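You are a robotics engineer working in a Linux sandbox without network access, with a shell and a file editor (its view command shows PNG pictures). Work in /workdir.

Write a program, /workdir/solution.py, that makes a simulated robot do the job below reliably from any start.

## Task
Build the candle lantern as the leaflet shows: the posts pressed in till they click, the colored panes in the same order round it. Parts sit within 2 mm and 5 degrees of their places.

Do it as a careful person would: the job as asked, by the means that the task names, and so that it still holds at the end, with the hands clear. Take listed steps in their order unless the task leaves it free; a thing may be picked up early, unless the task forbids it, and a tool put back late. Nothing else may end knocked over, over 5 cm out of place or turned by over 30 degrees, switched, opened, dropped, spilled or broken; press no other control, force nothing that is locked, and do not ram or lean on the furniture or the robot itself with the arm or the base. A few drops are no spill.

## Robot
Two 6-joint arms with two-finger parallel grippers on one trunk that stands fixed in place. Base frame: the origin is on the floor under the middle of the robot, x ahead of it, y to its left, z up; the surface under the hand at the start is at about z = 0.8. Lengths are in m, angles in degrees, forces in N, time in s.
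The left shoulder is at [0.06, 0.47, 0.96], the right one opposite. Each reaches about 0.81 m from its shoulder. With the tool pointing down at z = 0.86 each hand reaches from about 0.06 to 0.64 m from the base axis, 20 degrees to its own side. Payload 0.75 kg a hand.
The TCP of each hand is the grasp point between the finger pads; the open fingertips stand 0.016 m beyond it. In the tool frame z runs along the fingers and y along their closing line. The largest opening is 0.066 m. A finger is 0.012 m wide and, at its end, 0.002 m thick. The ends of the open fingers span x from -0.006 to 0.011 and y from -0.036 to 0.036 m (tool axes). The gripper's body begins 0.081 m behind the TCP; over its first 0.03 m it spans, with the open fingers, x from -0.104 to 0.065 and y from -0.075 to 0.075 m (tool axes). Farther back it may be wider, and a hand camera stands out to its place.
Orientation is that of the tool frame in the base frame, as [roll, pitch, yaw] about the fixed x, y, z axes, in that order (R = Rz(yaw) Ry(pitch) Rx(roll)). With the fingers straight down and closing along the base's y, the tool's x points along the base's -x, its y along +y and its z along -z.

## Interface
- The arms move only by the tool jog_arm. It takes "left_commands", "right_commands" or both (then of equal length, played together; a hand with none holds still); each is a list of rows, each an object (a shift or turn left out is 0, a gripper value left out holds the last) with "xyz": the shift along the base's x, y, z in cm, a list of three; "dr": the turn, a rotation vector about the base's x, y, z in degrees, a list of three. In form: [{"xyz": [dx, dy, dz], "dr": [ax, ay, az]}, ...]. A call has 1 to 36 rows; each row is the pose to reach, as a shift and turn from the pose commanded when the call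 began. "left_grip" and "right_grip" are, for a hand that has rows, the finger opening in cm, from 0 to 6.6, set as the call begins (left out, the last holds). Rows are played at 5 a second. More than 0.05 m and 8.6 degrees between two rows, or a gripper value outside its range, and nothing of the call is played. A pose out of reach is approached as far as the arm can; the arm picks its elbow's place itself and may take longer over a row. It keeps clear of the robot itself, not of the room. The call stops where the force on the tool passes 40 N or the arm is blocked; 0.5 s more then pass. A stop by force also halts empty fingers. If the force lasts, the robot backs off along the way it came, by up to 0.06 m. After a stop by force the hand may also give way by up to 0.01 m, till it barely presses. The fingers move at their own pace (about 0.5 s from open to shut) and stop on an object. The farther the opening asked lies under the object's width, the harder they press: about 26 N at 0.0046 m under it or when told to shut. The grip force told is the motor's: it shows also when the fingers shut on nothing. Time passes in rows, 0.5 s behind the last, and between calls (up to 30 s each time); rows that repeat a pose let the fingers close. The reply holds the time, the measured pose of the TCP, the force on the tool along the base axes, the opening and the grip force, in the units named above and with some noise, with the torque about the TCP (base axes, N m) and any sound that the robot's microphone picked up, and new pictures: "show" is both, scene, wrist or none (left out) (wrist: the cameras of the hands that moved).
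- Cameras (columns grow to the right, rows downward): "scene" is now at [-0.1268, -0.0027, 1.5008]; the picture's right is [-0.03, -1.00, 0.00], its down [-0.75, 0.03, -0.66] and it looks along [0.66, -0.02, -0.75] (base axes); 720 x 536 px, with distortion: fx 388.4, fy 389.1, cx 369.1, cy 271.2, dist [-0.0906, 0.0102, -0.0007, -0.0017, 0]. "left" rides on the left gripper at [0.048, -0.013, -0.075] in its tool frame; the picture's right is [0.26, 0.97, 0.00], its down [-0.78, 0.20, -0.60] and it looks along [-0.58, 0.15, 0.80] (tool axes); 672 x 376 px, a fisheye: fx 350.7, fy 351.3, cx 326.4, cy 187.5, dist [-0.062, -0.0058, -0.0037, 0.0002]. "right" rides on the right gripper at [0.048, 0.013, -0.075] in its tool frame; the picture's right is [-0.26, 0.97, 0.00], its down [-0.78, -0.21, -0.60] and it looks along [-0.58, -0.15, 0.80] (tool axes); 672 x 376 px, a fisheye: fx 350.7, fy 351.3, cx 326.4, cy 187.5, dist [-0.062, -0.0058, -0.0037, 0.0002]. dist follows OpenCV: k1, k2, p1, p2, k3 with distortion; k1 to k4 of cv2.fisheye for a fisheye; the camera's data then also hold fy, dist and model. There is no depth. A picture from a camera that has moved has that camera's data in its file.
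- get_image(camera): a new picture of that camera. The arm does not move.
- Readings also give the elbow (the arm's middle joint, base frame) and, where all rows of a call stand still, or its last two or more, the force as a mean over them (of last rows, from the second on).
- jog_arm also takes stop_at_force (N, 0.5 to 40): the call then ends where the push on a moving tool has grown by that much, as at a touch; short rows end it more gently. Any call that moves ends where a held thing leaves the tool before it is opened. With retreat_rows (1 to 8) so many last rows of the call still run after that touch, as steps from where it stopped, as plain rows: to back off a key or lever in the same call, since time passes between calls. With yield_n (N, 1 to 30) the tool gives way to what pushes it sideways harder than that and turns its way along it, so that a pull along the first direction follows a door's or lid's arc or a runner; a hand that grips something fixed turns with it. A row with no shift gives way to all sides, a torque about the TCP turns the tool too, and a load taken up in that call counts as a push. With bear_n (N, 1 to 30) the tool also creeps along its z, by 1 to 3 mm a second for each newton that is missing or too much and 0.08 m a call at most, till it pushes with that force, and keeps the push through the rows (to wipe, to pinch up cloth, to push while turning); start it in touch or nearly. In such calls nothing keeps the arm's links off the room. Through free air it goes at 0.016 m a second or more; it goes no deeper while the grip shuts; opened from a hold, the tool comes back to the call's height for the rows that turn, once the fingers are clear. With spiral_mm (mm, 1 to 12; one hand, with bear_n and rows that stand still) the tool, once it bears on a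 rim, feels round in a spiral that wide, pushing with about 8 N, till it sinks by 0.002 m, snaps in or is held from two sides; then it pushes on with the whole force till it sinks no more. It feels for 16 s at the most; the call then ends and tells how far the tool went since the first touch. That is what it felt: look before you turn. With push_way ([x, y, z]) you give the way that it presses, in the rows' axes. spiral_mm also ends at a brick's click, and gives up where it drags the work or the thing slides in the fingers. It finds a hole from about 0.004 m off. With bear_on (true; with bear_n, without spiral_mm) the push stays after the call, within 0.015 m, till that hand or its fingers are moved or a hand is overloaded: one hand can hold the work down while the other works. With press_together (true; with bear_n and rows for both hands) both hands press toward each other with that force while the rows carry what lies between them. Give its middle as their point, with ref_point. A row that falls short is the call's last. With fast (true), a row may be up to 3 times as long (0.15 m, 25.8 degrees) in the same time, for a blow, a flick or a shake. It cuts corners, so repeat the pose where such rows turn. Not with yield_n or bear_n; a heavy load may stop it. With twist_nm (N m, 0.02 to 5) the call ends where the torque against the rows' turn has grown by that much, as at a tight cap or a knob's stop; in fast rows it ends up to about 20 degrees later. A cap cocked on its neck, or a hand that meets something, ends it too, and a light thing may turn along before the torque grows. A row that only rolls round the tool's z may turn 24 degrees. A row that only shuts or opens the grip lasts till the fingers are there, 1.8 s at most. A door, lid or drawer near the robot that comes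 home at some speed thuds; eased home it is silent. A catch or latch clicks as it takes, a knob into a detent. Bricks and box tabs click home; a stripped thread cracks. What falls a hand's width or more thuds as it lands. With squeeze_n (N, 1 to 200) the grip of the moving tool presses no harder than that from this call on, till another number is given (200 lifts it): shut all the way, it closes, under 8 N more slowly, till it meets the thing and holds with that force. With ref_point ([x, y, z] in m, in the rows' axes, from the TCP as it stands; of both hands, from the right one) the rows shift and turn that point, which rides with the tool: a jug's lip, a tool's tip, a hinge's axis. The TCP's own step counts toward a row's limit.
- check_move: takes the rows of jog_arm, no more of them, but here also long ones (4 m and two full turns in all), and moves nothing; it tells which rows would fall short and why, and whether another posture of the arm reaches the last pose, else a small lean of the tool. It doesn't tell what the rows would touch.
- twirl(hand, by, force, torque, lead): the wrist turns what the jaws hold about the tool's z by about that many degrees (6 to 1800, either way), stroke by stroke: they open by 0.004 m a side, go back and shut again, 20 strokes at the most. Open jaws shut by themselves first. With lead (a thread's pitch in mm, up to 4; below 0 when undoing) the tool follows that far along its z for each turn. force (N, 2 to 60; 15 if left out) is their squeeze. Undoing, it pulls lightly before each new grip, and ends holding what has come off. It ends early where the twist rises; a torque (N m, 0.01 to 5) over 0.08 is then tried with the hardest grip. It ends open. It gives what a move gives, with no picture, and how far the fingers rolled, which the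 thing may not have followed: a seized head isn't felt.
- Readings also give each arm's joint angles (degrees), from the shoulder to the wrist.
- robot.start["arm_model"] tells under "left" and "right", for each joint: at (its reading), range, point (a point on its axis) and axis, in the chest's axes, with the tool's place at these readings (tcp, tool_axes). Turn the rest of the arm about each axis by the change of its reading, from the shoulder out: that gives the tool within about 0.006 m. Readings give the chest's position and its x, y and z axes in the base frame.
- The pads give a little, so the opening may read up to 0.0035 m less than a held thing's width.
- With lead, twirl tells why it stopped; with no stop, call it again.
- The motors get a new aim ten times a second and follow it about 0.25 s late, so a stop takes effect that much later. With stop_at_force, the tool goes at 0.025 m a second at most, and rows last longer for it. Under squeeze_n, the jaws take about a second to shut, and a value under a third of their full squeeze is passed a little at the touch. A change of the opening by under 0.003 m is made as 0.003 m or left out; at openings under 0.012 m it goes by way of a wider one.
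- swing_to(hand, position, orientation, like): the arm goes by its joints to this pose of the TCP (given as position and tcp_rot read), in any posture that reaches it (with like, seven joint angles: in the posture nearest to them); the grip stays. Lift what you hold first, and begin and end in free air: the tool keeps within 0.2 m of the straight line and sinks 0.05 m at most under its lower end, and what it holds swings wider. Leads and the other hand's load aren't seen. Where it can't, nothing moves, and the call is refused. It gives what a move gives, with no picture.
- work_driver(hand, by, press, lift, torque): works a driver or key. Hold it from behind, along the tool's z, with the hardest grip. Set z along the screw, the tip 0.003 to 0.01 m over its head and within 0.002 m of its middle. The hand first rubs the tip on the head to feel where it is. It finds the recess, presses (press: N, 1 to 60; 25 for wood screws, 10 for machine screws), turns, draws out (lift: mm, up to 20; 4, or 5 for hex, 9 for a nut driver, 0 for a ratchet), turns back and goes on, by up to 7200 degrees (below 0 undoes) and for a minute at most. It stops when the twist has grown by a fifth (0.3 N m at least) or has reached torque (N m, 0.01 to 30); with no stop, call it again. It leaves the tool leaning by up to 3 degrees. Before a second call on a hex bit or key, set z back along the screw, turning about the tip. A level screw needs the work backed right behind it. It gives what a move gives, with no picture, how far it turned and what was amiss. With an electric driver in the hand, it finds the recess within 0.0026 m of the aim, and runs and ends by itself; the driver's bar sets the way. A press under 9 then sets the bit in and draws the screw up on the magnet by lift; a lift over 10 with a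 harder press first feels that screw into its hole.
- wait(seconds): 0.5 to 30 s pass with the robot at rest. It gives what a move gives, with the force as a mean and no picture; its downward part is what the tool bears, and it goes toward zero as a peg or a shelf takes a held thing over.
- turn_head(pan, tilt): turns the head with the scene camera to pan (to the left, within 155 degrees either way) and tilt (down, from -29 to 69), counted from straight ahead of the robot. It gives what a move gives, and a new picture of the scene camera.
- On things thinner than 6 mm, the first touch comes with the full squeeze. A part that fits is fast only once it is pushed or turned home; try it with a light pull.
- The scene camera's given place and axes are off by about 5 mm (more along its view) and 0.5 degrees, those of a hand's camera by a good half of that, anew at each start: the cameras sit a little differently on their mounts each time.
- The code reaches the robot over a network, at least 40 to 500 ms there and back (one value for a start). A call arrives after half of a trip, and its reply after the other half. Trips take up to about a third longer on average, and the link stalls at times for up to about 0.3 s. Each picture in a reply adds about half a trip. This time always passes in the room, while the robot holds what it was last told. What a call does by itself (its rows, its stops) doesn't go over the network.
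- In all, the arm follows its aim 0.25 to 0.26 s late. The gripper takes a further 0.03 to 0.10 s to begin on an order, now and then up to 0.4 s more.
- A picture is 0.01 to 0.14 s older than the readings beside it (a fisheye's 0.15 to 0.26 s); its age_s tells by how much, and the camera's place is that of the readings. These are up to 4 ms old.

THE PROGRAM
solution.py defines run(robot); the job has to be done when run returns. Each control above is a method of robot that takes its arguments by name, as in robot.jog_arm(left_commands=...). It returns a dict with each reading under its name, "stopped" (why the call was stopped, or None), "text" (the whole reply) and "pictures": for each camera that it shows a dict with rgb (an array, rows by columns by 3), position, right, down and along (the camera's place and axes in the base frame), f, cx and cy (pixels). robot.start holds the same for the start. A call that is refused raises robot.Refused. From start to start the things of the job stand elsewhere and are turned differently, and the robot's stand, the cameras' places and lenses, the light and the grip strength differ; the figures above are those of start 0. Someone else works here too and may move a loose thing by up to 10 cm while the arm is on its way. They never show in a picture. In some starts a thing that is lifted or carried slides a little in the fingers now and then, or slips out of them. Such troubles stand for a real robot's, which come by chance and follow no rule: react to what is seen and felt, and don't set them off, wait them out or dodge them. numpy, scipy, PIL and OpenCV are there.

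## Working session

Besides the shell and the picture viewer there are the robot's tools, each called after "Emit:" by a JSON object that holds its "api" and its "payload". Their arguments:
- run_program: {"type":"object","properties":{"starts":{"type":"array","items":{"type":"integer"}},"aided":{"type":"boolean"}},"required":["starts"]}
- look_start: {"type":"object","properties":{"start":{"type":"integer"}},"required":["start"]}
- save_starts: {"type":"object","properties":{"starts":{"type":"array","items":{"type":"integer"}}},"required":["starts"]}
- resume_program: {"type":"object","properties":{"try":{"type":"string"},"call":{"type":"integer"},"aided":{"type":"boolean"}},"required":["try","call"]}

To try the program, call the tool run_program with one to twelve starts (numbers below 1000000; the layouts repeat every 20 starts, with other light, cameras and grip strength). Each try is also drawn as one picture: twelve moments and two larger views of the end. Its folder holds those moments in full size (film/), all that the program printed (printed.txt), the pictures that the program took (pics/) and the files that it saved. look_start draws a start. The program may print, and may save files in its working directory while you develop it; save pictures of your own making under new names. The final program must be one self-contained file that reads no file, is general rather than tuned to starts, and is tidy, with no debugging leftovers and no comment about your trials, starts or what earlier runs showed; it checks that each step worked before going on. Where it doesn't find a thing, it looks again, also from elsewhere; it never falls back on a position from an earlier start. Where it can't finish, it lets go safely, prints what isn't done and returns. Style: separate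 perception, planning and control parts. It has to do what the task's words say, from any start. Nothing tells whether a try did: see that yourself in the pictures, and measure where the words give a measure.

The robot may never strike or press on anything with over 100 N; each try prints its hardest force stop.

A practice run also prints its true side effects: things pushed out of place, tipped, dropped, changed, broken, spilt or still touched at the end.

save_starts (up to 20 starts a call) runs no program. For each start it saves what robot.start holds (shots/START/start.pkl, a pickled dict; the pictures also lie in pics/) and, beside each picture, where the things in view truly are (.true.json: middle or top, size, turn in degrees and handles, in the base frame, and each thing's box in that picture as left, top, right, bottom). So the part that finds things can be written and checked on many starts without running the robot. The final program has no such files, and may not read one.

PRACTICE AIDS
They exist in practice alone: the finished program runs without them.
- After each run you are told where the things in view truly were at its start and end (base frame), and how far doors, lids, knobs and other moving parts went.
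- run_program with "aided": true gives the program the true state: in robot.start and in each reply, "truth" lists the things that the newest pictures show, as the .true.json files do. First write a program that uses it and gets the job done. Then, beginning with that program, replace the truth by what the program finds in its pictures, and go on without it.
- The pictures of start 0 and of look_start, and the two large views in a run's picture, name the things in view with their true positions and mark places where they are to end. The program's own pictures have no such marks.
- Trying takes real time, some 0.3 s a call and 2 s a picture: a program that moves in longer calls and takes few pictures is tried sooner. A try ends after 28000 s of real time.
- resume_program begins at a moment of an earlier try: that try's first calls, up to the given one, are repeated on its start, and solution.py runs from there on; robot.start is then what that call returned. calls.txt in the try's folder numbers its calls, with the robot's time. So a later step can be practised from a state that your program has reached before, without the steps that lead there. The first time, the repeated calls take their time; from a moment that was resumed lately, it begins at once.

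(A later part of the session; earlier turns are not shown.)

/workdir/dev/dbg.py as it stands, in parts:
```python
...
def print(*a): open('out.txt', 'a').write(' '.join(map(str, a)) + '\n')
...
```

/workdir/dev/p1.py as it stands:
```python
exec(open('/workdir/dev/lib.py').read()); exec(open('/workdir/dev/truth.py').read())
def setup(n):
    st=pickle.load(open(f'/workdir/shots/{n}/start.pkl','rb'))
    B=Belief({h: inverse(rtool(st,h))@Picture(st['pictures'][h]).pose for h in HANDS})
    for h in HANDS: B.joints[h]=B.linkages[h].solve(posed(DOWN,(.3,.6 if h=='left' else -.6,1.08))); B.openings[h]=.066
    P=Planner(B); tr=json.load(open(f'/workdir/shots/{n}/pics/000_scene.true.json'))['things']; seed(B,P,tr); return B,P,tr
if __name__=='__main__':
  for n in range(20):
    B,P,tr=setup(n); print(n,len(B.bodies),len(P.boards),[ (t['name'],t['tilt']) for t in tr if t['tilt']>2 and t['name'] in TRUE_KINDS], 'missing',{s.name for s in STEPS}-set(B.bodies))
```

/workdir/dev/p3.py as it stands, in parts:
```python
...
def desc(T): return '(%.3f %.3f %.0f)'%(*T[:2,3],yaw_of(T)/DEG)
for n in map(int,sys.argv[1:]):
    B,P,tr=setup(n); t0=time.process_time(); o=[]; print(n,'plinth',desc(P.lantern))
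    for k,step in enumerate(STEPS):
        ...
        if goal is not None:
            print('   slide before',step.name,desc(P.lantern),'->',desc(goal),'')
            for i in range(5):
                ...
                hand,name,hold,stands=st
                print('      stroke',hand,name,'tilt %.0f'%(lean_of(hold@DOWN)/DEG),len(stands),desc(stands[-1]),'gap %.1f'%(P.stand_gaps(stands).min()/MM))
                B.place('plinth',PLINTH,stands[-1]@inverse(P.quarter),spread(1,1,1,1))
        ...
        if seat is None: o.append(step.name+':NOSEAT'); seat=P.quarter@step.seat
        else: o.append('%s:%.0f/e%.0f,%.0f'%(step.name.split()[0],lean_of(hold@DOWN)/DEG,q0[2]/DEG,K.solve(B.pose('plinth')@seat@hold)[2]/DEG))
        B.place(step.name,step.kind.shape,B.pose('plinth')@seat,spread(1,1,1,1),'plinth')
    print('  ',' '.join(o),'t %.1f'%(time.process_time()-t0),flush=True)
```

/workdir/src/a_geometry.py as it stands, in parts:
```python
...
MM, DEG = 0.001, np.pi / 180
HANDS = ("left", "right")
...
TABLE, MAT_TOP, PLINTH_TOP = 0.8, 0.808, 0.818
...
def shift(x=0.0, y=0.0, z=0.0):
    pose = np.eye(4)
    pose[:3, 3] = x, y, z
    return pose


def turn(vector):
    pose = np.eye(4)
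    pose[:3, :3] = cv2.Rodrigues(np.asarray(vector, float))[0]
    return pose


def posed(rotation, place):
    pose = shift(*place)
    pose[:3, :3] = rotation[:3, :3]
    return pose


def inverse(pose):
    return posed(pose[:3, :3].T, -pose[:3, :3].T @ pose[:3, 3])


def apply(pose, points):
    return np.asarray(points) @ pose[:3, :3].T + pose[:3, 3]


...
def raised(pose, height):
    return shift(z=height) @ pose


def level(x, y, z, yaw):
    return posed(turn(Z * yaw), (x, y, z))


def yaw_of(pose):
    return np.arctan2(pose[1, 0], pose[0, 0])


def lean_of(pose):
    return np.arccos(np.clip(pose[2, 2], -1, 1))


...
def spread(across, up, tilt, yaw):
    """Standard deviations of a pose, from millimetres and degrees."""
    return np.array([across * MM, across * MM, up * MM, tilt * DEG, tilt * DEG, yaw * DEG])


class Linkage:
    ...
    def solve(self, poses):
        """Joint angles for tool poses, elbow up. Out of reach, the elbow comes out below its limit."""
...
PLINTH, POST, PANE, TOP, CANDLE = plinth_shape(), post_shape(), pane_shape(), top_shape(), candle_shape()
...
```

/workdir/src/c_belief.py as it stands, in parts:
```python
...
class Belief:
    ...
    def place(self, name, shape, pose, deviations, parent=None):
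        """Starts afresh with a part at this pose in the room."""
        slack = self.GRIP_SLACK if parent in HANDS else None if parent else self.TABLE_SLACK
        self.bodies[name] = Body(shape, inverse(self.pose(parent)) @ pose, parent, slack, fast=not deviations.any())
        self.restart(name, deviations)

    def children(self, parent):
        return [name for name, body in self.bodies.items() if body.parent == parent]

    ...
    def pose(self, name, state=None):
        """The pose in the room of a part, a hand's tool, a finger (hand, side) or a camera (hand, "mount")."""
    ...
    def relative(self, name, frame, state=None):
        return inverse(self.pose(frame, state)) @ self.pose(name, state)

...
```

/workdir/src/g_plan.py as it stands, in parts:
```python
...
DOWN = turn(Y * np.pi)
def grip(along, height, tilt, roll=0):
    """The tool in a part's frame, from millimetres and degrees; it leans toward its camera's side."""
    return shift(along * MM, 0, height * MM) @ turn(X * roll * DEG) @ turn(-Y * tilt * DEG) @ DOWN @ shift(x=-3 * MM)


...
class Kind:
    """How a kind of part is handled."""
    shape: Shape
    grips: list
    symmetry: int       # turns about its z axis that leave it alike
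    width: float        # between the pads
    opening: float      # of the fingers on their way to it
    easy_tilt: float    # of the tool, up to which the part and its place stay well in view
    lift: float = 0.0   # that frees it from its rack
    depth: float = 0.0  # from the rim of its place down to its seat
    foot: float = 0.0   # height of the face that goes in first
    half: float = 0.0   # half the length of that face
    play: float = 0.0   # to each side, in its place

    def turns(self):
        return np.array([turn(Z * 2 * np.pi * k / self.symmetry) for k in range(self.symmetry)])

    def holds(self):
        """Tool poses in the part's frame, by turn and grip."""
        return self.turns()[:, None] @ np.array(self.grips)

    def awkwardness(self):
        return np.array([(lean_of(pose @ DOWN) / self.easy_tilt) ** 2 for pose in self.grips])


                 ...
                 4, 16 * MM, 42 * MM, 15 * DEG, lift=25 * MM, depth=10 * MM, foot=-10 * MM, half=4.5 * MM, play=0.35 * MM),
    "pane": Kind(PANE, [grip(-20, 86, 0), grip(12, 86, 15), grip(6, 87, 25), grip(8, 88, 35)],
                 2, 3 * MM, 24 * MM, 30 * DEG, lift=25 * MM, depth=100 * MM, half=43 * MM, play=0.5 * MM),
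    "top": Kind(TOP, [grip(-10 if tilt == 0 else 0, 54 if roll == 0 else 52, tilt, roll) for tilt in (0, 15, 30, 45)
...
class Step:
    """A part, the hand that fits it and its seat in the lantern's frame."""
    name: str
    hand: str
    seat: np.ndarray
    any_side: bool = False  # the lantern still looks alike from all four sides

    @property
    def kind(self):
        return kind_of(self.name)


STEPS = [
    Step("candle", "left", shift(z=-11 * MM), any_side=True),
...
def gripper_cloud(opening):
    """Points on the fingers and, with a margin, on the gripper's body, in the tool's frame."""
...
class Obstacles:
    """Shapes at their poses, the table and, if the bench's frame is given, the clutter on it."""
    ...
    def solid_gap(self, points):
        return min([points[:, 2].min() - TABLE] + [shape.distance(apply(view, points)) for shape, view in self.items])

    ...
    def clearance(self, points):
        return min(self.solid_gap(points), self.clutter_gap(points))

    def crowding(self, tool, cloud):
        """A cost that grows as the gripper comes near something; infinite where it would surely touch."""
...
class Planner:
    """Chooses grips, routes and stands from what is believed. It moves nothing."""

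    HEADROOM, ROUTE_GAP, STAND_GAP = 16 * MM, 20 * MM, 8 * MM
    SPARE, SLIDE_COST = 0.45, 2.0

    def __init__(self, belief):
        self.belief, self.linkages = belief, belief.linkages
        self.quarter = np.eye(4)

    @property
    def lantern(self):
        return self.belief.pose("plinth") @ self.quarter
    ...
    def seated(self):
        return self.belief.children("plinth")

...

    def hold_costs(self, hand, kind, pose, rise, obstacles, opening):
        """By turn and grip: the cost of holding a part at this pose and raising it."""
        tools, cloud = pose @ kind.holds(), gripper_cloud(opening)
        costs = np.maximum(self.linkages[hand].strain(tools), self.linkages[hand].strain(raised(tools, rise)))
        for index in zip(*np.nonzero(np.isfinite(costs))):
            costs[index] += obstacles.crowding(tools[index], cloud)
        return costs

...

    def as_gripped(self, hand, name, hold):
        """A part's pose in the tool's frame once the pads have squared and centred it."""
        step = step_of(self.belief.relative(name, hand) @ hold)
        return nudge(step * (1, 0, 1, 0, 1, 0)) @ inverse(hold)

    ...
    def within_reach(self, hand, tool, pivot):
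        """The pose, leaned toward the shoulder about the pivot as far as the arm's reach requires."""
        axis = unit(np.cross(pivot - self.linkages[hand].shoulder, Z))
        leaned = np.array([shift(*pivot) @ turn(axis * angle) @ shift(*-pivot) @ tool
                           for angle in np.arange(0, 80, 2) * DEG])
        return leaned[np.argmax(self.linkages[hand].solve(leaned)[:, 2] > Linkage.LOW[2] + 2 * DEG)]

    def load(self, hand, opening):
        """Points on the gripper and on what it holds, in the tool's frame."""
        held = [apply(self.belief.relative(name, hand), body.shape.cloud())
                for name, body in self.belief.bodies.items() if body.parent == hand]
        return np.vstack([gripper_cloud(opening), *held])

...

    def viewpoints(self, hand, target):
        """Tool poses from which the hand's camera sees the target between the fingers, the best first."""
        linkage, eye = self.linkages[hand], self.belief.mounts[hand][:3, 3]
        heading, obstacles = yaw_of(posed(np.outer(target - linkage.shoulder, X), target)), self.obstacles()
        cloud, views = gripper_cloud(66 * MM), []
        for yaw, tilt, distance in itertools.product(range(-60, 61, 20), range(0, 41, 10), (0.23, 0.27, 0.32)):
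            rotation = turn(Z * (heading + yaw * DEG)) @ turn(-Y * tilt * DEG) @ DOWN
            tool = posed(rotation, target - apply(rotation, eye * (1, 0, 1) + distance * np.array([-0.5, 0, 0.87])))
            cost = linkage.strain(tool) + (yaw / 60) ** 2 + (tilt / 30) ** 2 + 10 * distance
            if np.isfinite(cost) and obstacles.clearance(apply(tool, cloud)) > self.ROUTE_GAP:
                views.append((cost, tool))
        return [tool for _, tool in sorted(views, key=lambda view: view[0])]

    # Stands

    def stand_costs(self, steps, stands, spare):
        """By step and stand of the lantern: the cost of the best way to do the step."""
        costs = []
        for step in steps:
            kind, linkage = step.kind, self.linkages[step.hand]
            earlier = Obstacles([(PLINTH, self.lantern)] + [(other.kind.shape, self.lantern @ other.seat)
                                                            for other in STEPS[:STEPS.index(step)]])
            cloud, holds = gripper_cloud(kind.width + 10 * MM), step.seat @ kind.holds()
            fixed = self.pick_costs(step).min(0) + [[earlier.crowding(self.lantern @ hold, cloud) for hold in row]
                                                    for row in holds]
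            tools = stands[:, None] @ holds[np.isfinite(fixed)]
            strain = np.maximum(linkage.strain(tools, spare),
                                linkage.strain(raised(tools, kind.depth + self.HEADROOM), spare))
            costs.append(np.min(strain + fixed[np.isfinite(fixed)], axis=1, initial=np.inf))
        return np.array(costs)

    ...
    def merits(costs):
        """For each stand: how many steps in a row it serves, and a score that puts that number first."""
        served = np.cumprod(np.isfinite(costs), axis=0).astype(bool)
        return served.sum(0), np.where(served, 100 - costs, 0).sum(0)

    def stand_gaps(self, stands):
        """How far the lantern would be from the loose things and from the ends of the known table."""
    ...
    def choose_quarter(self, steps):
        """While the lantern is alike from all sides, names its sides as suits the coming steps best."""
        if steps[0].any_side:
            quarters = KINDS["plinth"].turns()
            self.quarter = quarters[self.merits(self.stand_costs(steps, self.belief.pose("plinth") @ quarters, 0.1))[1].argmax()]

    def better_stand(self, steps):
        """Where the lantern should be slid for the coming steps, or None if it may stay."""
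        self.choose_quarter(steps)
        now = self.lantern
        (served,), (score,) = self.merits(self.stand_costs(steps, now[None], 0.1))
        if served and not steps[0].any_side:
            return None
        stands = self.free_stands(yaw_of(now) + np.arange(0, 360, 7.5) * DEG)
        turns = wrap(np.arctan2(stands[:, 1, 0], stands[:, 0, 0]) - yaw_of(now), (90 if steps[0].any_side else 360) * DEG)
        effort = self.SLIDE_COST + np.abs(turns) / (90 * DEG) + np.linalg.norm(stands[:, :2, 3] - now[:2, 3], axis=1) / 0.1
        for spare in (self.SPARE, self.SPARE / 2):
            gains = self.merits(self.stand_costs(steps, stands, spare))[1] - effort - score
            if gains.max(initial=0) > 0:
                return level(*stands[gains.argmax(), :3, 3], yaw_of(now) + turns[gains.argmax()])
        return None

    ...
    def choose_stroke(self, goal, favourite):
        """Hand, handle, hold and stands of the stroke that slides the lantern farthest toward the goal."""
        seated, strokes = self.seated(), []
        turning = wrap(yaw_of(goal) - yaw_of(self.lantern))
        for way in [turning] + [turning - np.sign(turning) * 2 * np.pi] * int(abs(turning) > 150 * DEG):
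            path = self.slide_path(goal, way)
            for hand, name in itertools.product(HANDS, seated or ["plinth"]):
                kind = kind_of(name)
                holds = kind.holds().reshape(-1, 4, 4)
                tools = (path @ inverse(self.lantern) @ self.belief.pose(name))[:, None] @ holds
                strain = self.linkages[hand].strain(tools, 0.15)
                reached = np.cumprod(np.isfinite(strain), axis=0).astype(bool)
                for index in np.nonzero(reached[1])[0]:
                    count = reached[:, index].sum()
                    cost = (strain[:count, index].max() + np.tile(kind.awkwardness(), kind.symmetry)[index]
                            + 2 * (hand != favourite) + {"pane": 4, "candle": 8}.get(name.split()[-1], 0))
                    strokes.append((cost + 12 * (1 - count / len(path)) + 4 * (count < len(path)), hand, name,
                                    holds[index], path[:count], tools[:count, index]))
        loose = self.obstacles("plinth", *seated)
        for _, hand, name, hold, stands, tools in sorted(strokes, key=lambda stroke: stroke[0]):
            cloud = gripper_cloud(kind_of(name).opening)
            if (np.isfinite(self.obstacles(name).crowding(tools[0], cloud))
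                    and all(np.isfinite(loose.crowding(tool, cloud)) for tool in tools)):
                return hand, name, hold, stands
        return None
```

```bash
cd /workdir && python3 - <<'E'
s=open('src/g_plan.py').read()
s=s.replace('''    play: float = 0.0   # to each side, in its place
''','''    play: float = 0.0   # to each side, in its place
    glide: float = 0.0  # how far it may slide down by itself where the fingers cannot follow
''')
s=s.replace('grip(6, 87, 25), grip(8, 88, 35)]','grip(6, 87, 25), grip(8, 88, 35), grip(12, 86, 40),\n                        grip(22, 82, 45)]').replace('half=43 * MM, play=0.5 * MM)','half=43 * MM, play=0.7 * MM,\n                 glide=28 * MM)')
s=s.replace('''    def turns(self):''','''    @property
    def loose(self):
        """The opening that lets it go."""
        return self.width + 12 * MM

    def turns(self):''')
a=s.index('    def hold_costs'); b=s.index('    def as_gripped')
s=s[:a]+'''    def hold_costs(self, hand, kind, pose, heights, obstacles, opening):
        """By turn and grip: the cost of holding a part from the lower to the upper height over this pose."""
        (lower, upper), cloud = (raised(pose, height) @ kind.holds() for height in heights), gripper_cloud(opening)
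        costs = np.maximum(self.linkages[hand].strain(lower), self.linkages[hand].strain(upper))
        for index in zip(*np.nonzero(np.isfinite(costs))):
            costs[index] += obstacles.crowding(lower[index], cloud)
        return costs

    def pick_costs(self, step):
        kind = step.kind
        return kind.awkwardness() + self.hold_costs(step.hand, kind, self.belief.pose(step.name), (0, kind.lift),
                                                    self.obstacles(step.name), kind.opening)

    def choose_hold(self, step):
        """The tool's pose in the part's frame that serves best to take it and to fit it, or None."""
        kind, picks = step.kind, self.pick_costs(step)
        costs = picks + self.hold_costs(step.hand, kind, self.lantern @ step.seat, (kind.glide, kind.depth + self.HEADROOM),
                                        self.obstacles(step.name), kind.loose).min(0)
        best = np.unravel_index(costs.argmin(), costs.shape)
        return kind.holds()[best] if np.isfinite(costs[best]) else None

    def choose_seat(self, step):
        """Among the turns of the seat that are alike: the best for the part as it is held, or None."""
        kind = replace(step.kind, grips=[self.belief.relative(step.hand, step.name)])
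        costs = self.hold_costs(step.hand, kind, self.lantern @ step.seat, (kind.glide, kind.depth + self.HEADROOM / 2),
                                self.obstacles(), kind.width)[:, 0]
        return self.quarter @ step.seat @ kind.turns()[costs.argmin()] if np.isfinite(costs.min()) else None

    def release_height(self, kind, tool):
        """How far over this pose the fingers have to stay."""
        obstacles, cloud = self.obstacles(), gripper_cloud(kind.loose)
        return next((height for height in np.arange(0, kind.glide, 2 * MM)
                     if obstacles.solid_gap(apply(raised(tool, height), cloud)) > 2 * MM), kind.glide)

'''+s[b:]
a=s.index('    def viewpoints'); b=s.index('    # Stands')
s=s[:a]+'''    def viewpoints(self, hand, target):
        """Tool poses from which the hand's camera sees the target, between the fingers or short of a held part."""
        linkage, eye = self.linkages[hand], self.belief.mounts[hand][:3, 3]
        heading, obstacles = yaw_of(posed(np.outer(target - linkage.shoulder, X), target)), self.obstacles()
        sight = self.SIGHT_WITH_LOAD if self.belief.children(hand) else self.SIGHT
        cloud, views = self.load(hand, 66 * MM), []
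        for yaw, tilt, distance in itertools.product(range(-60, 61, 20), range(0, 41, 10), (0.23, 0.27, 0.32)):
            rotation = turn(Z * (heading + yaw * DEG)) @ turn(-Y * tilt * DEG) @ DOWN
            tool = posed(rotation, target - apply(rotation, eye * (1, 0, 1) + distance * sight))
            cost = linkage.strain(tool) + (yaw / 60) ** 2 + (tilt / 30) ** 2 + 10 * distance
            if np.isfinite(cost) and obstacles.clearance(apply(tool, cloud)) > self.ROUTE_GAP:
                views.append((cost, tool))
        return [tool for _, tool in sorted(views, key=lambda view: view[0])]

    def approach(self, hand, tool, target):
        """A pose like the given one, but clear over the lantern, from which the camera sees the target."""
        summit = PLINTH_TOP + (111 if len(self.seated()) > 1 else 40) * MM
        tool = raised(tool, summit + 30 * MM - apply(tool, self.load(hand, 0))[:, 2].min())
        eye, sight = apply(tool, self.belief.mounts[hand][:3, 3] * (1, 0, 1)), tool[:3, :3] @ self.SIGHT_WITH_LOAD
        aside = target - eye - sight * (target - eye)[2] / sight[2]
        return self.within_reach(hand, shift(*aside) @ tool, target)

'''+s[b:]
s=s.replace('''    SPARE, SLIDE_COST = 0.45, 2.0''','''    SPARE, SLIDE_COST, BEARABLE_COST = 0.45, 2.0, 6.0
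    SIGHT, SIGHT_WITH_LOAD = np.array([-0.5, 0, 0.87]), np.array([-0.29, 0, 0.96])''')
s=s.replace('''            cloud, holds = gripper_cloud(kind.width + 10 * MM), step.seat @ kind.holds()
            fixed = self.pick_costs(step).min(0) + [[earlier.crowding(self.lantern @ hold, cloud) for hold in row]
                                                    for row in holds]
            tools = stands[:, None] @ holds[np.isfinite(fixed)]
            strain = np.maximum(linkage.strain(tools, spare),
                                linkage.strain(raised(tools, kind.depth + self.HEADROOM), spare))''','''            if self.belief.children(step.hand) == [step.name]:
                kind, picks = replace(kind, grips=[self.belief.relative(step.hand, step.name)]), 0
            else:
                picks = self.pick_costs(step).min(0) if step.name in self.belief.bodies else kind.awkwardness()
            cloud, holds = gripper_cloud(kind.loose), raised(step.seat, kind.glide) @ kind.holds()
            fixed = picks + np.array([[earlier.crowding(self.lantern @ hold, cloud) for hold in row] for row in holds])
            tools = stands[:, None] @ holds[np.isfinite(fixed)]
            strain = np.maximum(linkage.strain(tools, spare),
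                                linkage.strain(raised(tools, kind.depth + self.HEADROOM - kind.glide), spare))''')
s=s.replace('''        (served,), (score,) = self.merits(self.stand_costs(steps, now[None], 0.1))
        if served and not steps[0].any_side:
            return None
''','''        costs = self.stand_costs(steps, now[None], 0.1)
        if costs[0, 0] < self.BEARABLE_COST and not steps[0].any_side:
            return None
''')
s=s.replace("gains = self.merits(self.stand_costs(steps, stands, spare))[1] - effort - score","gains = self.merits(self.stand_costs(steps, stands, spare)) - effort - self.merits(costs)")
s=s.replace('''        """For each stand: how many steps in a row it serves, and a score that puts that number first."""
        served = np.cumprod(np.isfinite(costs), axis=0).astype(bool)
        return served.sum(0), np.where(served, 100 - costs, 0).sum(0)''','''        """For each stand: the worth of the steps that it serves in a row, less their costs."""
        served = np.cumprod(np.isfinite(costs), axis=0).astype(bool)
        worth = np.r_[100, np.full(len(costs) - 1, 8)][:, None]
        return np.where(served, np.maximum(worth - costs, 0), 0).sum(0)''')
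s=s.replace('@ quarters, 0.1))[1].argmax()]','@ quarters, 0.1)).argmax()]')
s=s.replace('''for hand, name in itertools.product(HANDS, seated or ["plinth"]):''','''for hand, name in itertools.product(free, seated or ["plinth"]):''').replace('''        seated, strokes = self.seated(), []
''','''        seated, strokes, free = self.seated(), [], [hand for hand in HANDS if not self.belief.children(hand)]
''')
open('src/g_plan.py','w').write(s)
s=open('dev/p3.py').read()
s=s.replace("'gap %.1f'%(P.stand_gaps(stands).min()/MM))","'gap %.0f'%(P.stand_gaps(stands).min()/MM),(P.stand_gaps(stands)/MM).round() if P.stand_gaps(stands).min()<0 else '')")
s=s.replace("B.place(step.name,step.kind.shape,B.pose('plinth')@seat,spread(1,1,1,1),'plinth')","rh=P.release_height(step.kind,B.pose('plinth')@seat@hold); o[-1]+='^%.0f'%(rh/MM) if rh else ''\n        B.place(step.name,step.kind.shape,B.pose('plinth')@seat,spread(1,1,1,1),'plinth')")
s=s.replace("print('   slide before',step.name,desc(P.lantern),'->',desc(goal),'')","o.append('[')").replace("print('      stroke',hand,name,'tilt %.0f'%(lean_of(hold@DOWN)/DEG),len(stands),desc(stands[-1]),'gap","o.append(' '.join(map(str,(hand[0]+name[:2]+'%.0f'%(lean_of(hold@DOWN)/DEG),len(stands),'gap").replace("<0 else '')","<0 else '')))+']')").replace("print(n,'plinth',desc(P.lantern))","o.append(str(n))").replace("'%s:%.0f/e%.0f,%.0f'%(step.name.split()[0],lean_of(hold@DOWN)/DEG,q0[2]/DEG,K.solve(B.pose('plinth')@seat@hold)[2]/DEG)","'%s:%.0f'%(step.name[:2],lean_of(hold@DOWN)/DEG)")
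open('dev/p3.py','w').write(s)
E
export OMP_NUM_THREADS=1; (python3 dev/p3.py $(seq 0 9) > tmp/a.txt 2>&1 & python3 dev/p3.py $(seq 10 19) > tmp/b.txt 2>&1; wait); cat tmp/a.txt tmp/b.txt | cut -c1-320 | sed 's/  */ /g'
```

```text
 0 [ lpl0 7 gap 10 ] ca:15 fi:0 se:0 th:0 fo:0 [ rfi0 9 gap 10 ] pi:0 bl:0 gr:15 ye:25 to:0 t 4.6
 1 ca:15 fi:0 se:0 th:0 fo:12 [ lth0 7 gap 9 ] pi:40 [ lse0 16 gap 8 ] bl:40 [ lfo0 31 gap 8 ] gr:40 ye:40 to:45 t 5.0
 2 ca:0 fi:12 se:0 th:0 fo:0 [ rse0 7 gap 6 ] pi:0 bl:0 gr:0 ye:0 to:0 t 4.1
 3 ca:15 fi:0 se:0 th:0 fo:0 [ rfo0 6 gap 9 ] pi:0 bl:15 gr:40 ye:40 to:20 t 4.4
 4 ca:15 fi:0 se:0 th:0 fo:0 [ rse0 5 gap 3 ] pi:25 [ rfi0 17 gap 7 ] bl:35 gr:25 ye:15 to:25 t 6.5
 5 ca:15 fi:12 se:0 th:0 fo:0 [ rse0 4 gap 10 ] pi:0 bl:0 gr:25 ye:25 to:0 t 5.1
 6 [ lpl30 6 gap 11 ] ca:15 fi:12 se:12 th:12 [ lse12 22 gap 8 ] lse12 11 gap 7 ] fo:0 [ rse0 9 gap 11 ] pi:0 bl:0 gr:25 ye:25 to:0 t 4.5
 7 [ lpl30 7 gap 10 ] ca:15 fi:12 se:12 th:12 [ rfi12 28 gap 8 ] rse0 4 gap 8 ] fo:0 [ rse0 12 gap 10 ] pi:0 bl:0 gr:15 ye:0 to:0 t 6.0
 8 ca:0 fi:0 se:0 th:0 fo:0 [ rth0 7 gap 12 ] pi:0 bl:25 gr:35 [ rfi12 16 gap 7 ] ye:25 to:20 t 6.0
 9 [ lpl0 5 gap 12 ] ca:15 fi:12 se:0 th:0 fo:0 [ rse0 9 gap 9 ] pi:0 bl:0 gr:0 ye:15 to:0 t 2.8
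 10 [ lpl0 5 gap 0 ] ca:0 fi:12 se:12 th:12 [ lth12 15 gap 7 ] fo:12 [ lth0 9 gap 10 ] pi:25 bl:25 [ lfi24 21 gap 7 ] rfi12 12 gap 7 ] gr:25 ye:25 to:25 t 4.4
 11 [ lpl0 4 gap 11 ] ca:0 fi:24 se:12 th:0 fo:0 pi:0 bl:0 gr:15 ye:25 to:0 t 3.4
 12 ca:0 fi:0 se:0 th:0 fo:0 [ rse0 5 gap -5 [-5. 10. 9. 9. 10.]] pi:0 bl:40 gr:15 ye:35 to:20 t 3.6
 13 [ lpl0 9 gap -4 [-4. 9. 11. 9. 11. 9. 11. 9. 12.]] ca:15 fi:0 se:0 th:0 fo:12 [ rth12 12 gap 12 ] pi:0 bl:15 gr:35 ye:35 to:15 t 4.6
 14 ca:30 fi:12 se:12 [ rse12 29 gap -8 [-8. 11. 11. 8. 10. 9. 8. 9. 10. 17. 19. 14. 9. 10. 11. 9. 8. 8. 9. 11. 9. 9. 14. 19. 25. 28. 23. 18. 14.]] rse0 4 gap 10 ] th:12 fo:12 [ rfo0 7 gap 8 ] pi:0 bl:25 gr:0 ye:25 to:0 t 5.5
 15 ca:0 fi:0 se:0 th:0 fo:12 [ rfo12 6 gap 8 ] pi:25 bl:25 [ lfi0 28 gap 7 ] gr:25 ye:25 to:25 t 6.0
 16 ca:15 fi:12 se:0 th:0 fo:0 [ rse0 7 gap 11 ] pi:0 bl:15 gr:35 ye:40 to:15 t 5.7
 17 [ lpl0 5 gap 10 ] ca:0 fi:0 se:0 th:0 fo:12 [ lfi0 8 gap 10 ] pi:35 [ lfi0 11 gap 7 ] bl:40 gr:45 [ lse0 21 gap 8 ] ye:35 to:36 t 5.9
 18 ca:0 fi:0 se:0 th:0 fo:0 [ rfi12 8 gap 10 ] pi:15 bl:15 gr:35 [ rse12 16 gap 7 ] ye:15 to:30 t 5.8
 19 [ lpl0 6 gap 11 ] ca:0 fi:0 se:24 th:0 fo:0 [ lth0 7 gap 8 ] pi:40 [ lth12 16 gap 7 ] bl:40 [ lse24 26 gap 7 ] lfo0 7 gap 8 ] gr:40 [ lse12 16 gap 7 ] ye:40 to:38 t 3.7
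```

```bash
cd /workdir && cat > tmp/c.py <<'E'
exec(open('/workdir/dev/lib.py').read())
O=Obstacles([(POST,shift(.048*i,.096*j,1)) for i in(-1,1) for j in (0,1)]+[(PANE,level(.048*i,.048,1,np.pi/2)) for i in (-1,1)]); cl=gripper_cloud(.015)
for t in (0,15,25,35,42,48):
    row=[]
    for a,h in ((12,86),(0,88),(-10,88),(-20,88),(-28,88),(-20,82)):
        T=shift(z=1)@grip(a,h,t); rh=next((z for z in range(0,60,2) if O.solid_gap(apply(raised(T,z*MM),cl))>.002),99)
        V=inverse(raised(T,.103)); ang=[np.degrees(np.arctan2(.048-p[0],p[2]+.075)) for p in apply(V,[(.048,0,1.1),(-.048,0,1.1)])]
        row.append('(%d,%d): rh%d far%.0f near%.0f'%(a,h,rh,*ang))
    print(t,' | '.join(row))
E
python3 tmp/c.py
```

```text
0 (12,86): rh0 far26 near-5 | (0,88): rh0 far29 near-1 | (-10,88): rh0 far32 near2 | (-20,88): rh0 far34 near6 | (-28,88): rh0 far36 near9 | (-20,82): rh0 far35 near6
15 (12,86): rh0 far18 near-14 | (0,88): rh0 far21 near-9 | (-10,88): rh0 far24 near-6 | (-20,88): rh0 far26 near-2 | (-28,88): rh10 far27 near1 | (-20,82): rh0 far27 near-2
25 (12,86): rh0 far13 near-20 | (0,88): rh0 far16 near-15 | (-10,88): rh0 far18 near-11 | (-20,88): rh0 far20 near-7 | (-28,88): rh12 far22 near-4 | (-20,82): rh4 far21 near-7
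35 (12,86): rh0 far8 near-26 | (0,88): rh0 far10 near-21 | (-10,88): rh0 far12 near-17 | (-20,88): rh8 far14 near-13 | (-28,88): rh14 far16 near-10 | (-20,82): rh14 far16 near-12
42 (12,86): rh0 far4 near-30 | (0,88): rh0 far6 near-25 | (-10,88): rh0 far9 near-21 | (-20,88): rh10 far10 near-17 | (-28,88): rh16 far12 near-13 | (-20,82): rh16 far12 near-15
48 (12,86): rh0 far1 near-34 | (0,88): rh0 far3 near-29 | (-10,88): rh0 far5 near-24 | (-20,88): rh12 far7 near-20 | (-28,88): rh16 far8 near-17 | (-20,82): rh18 far9 near-18
```

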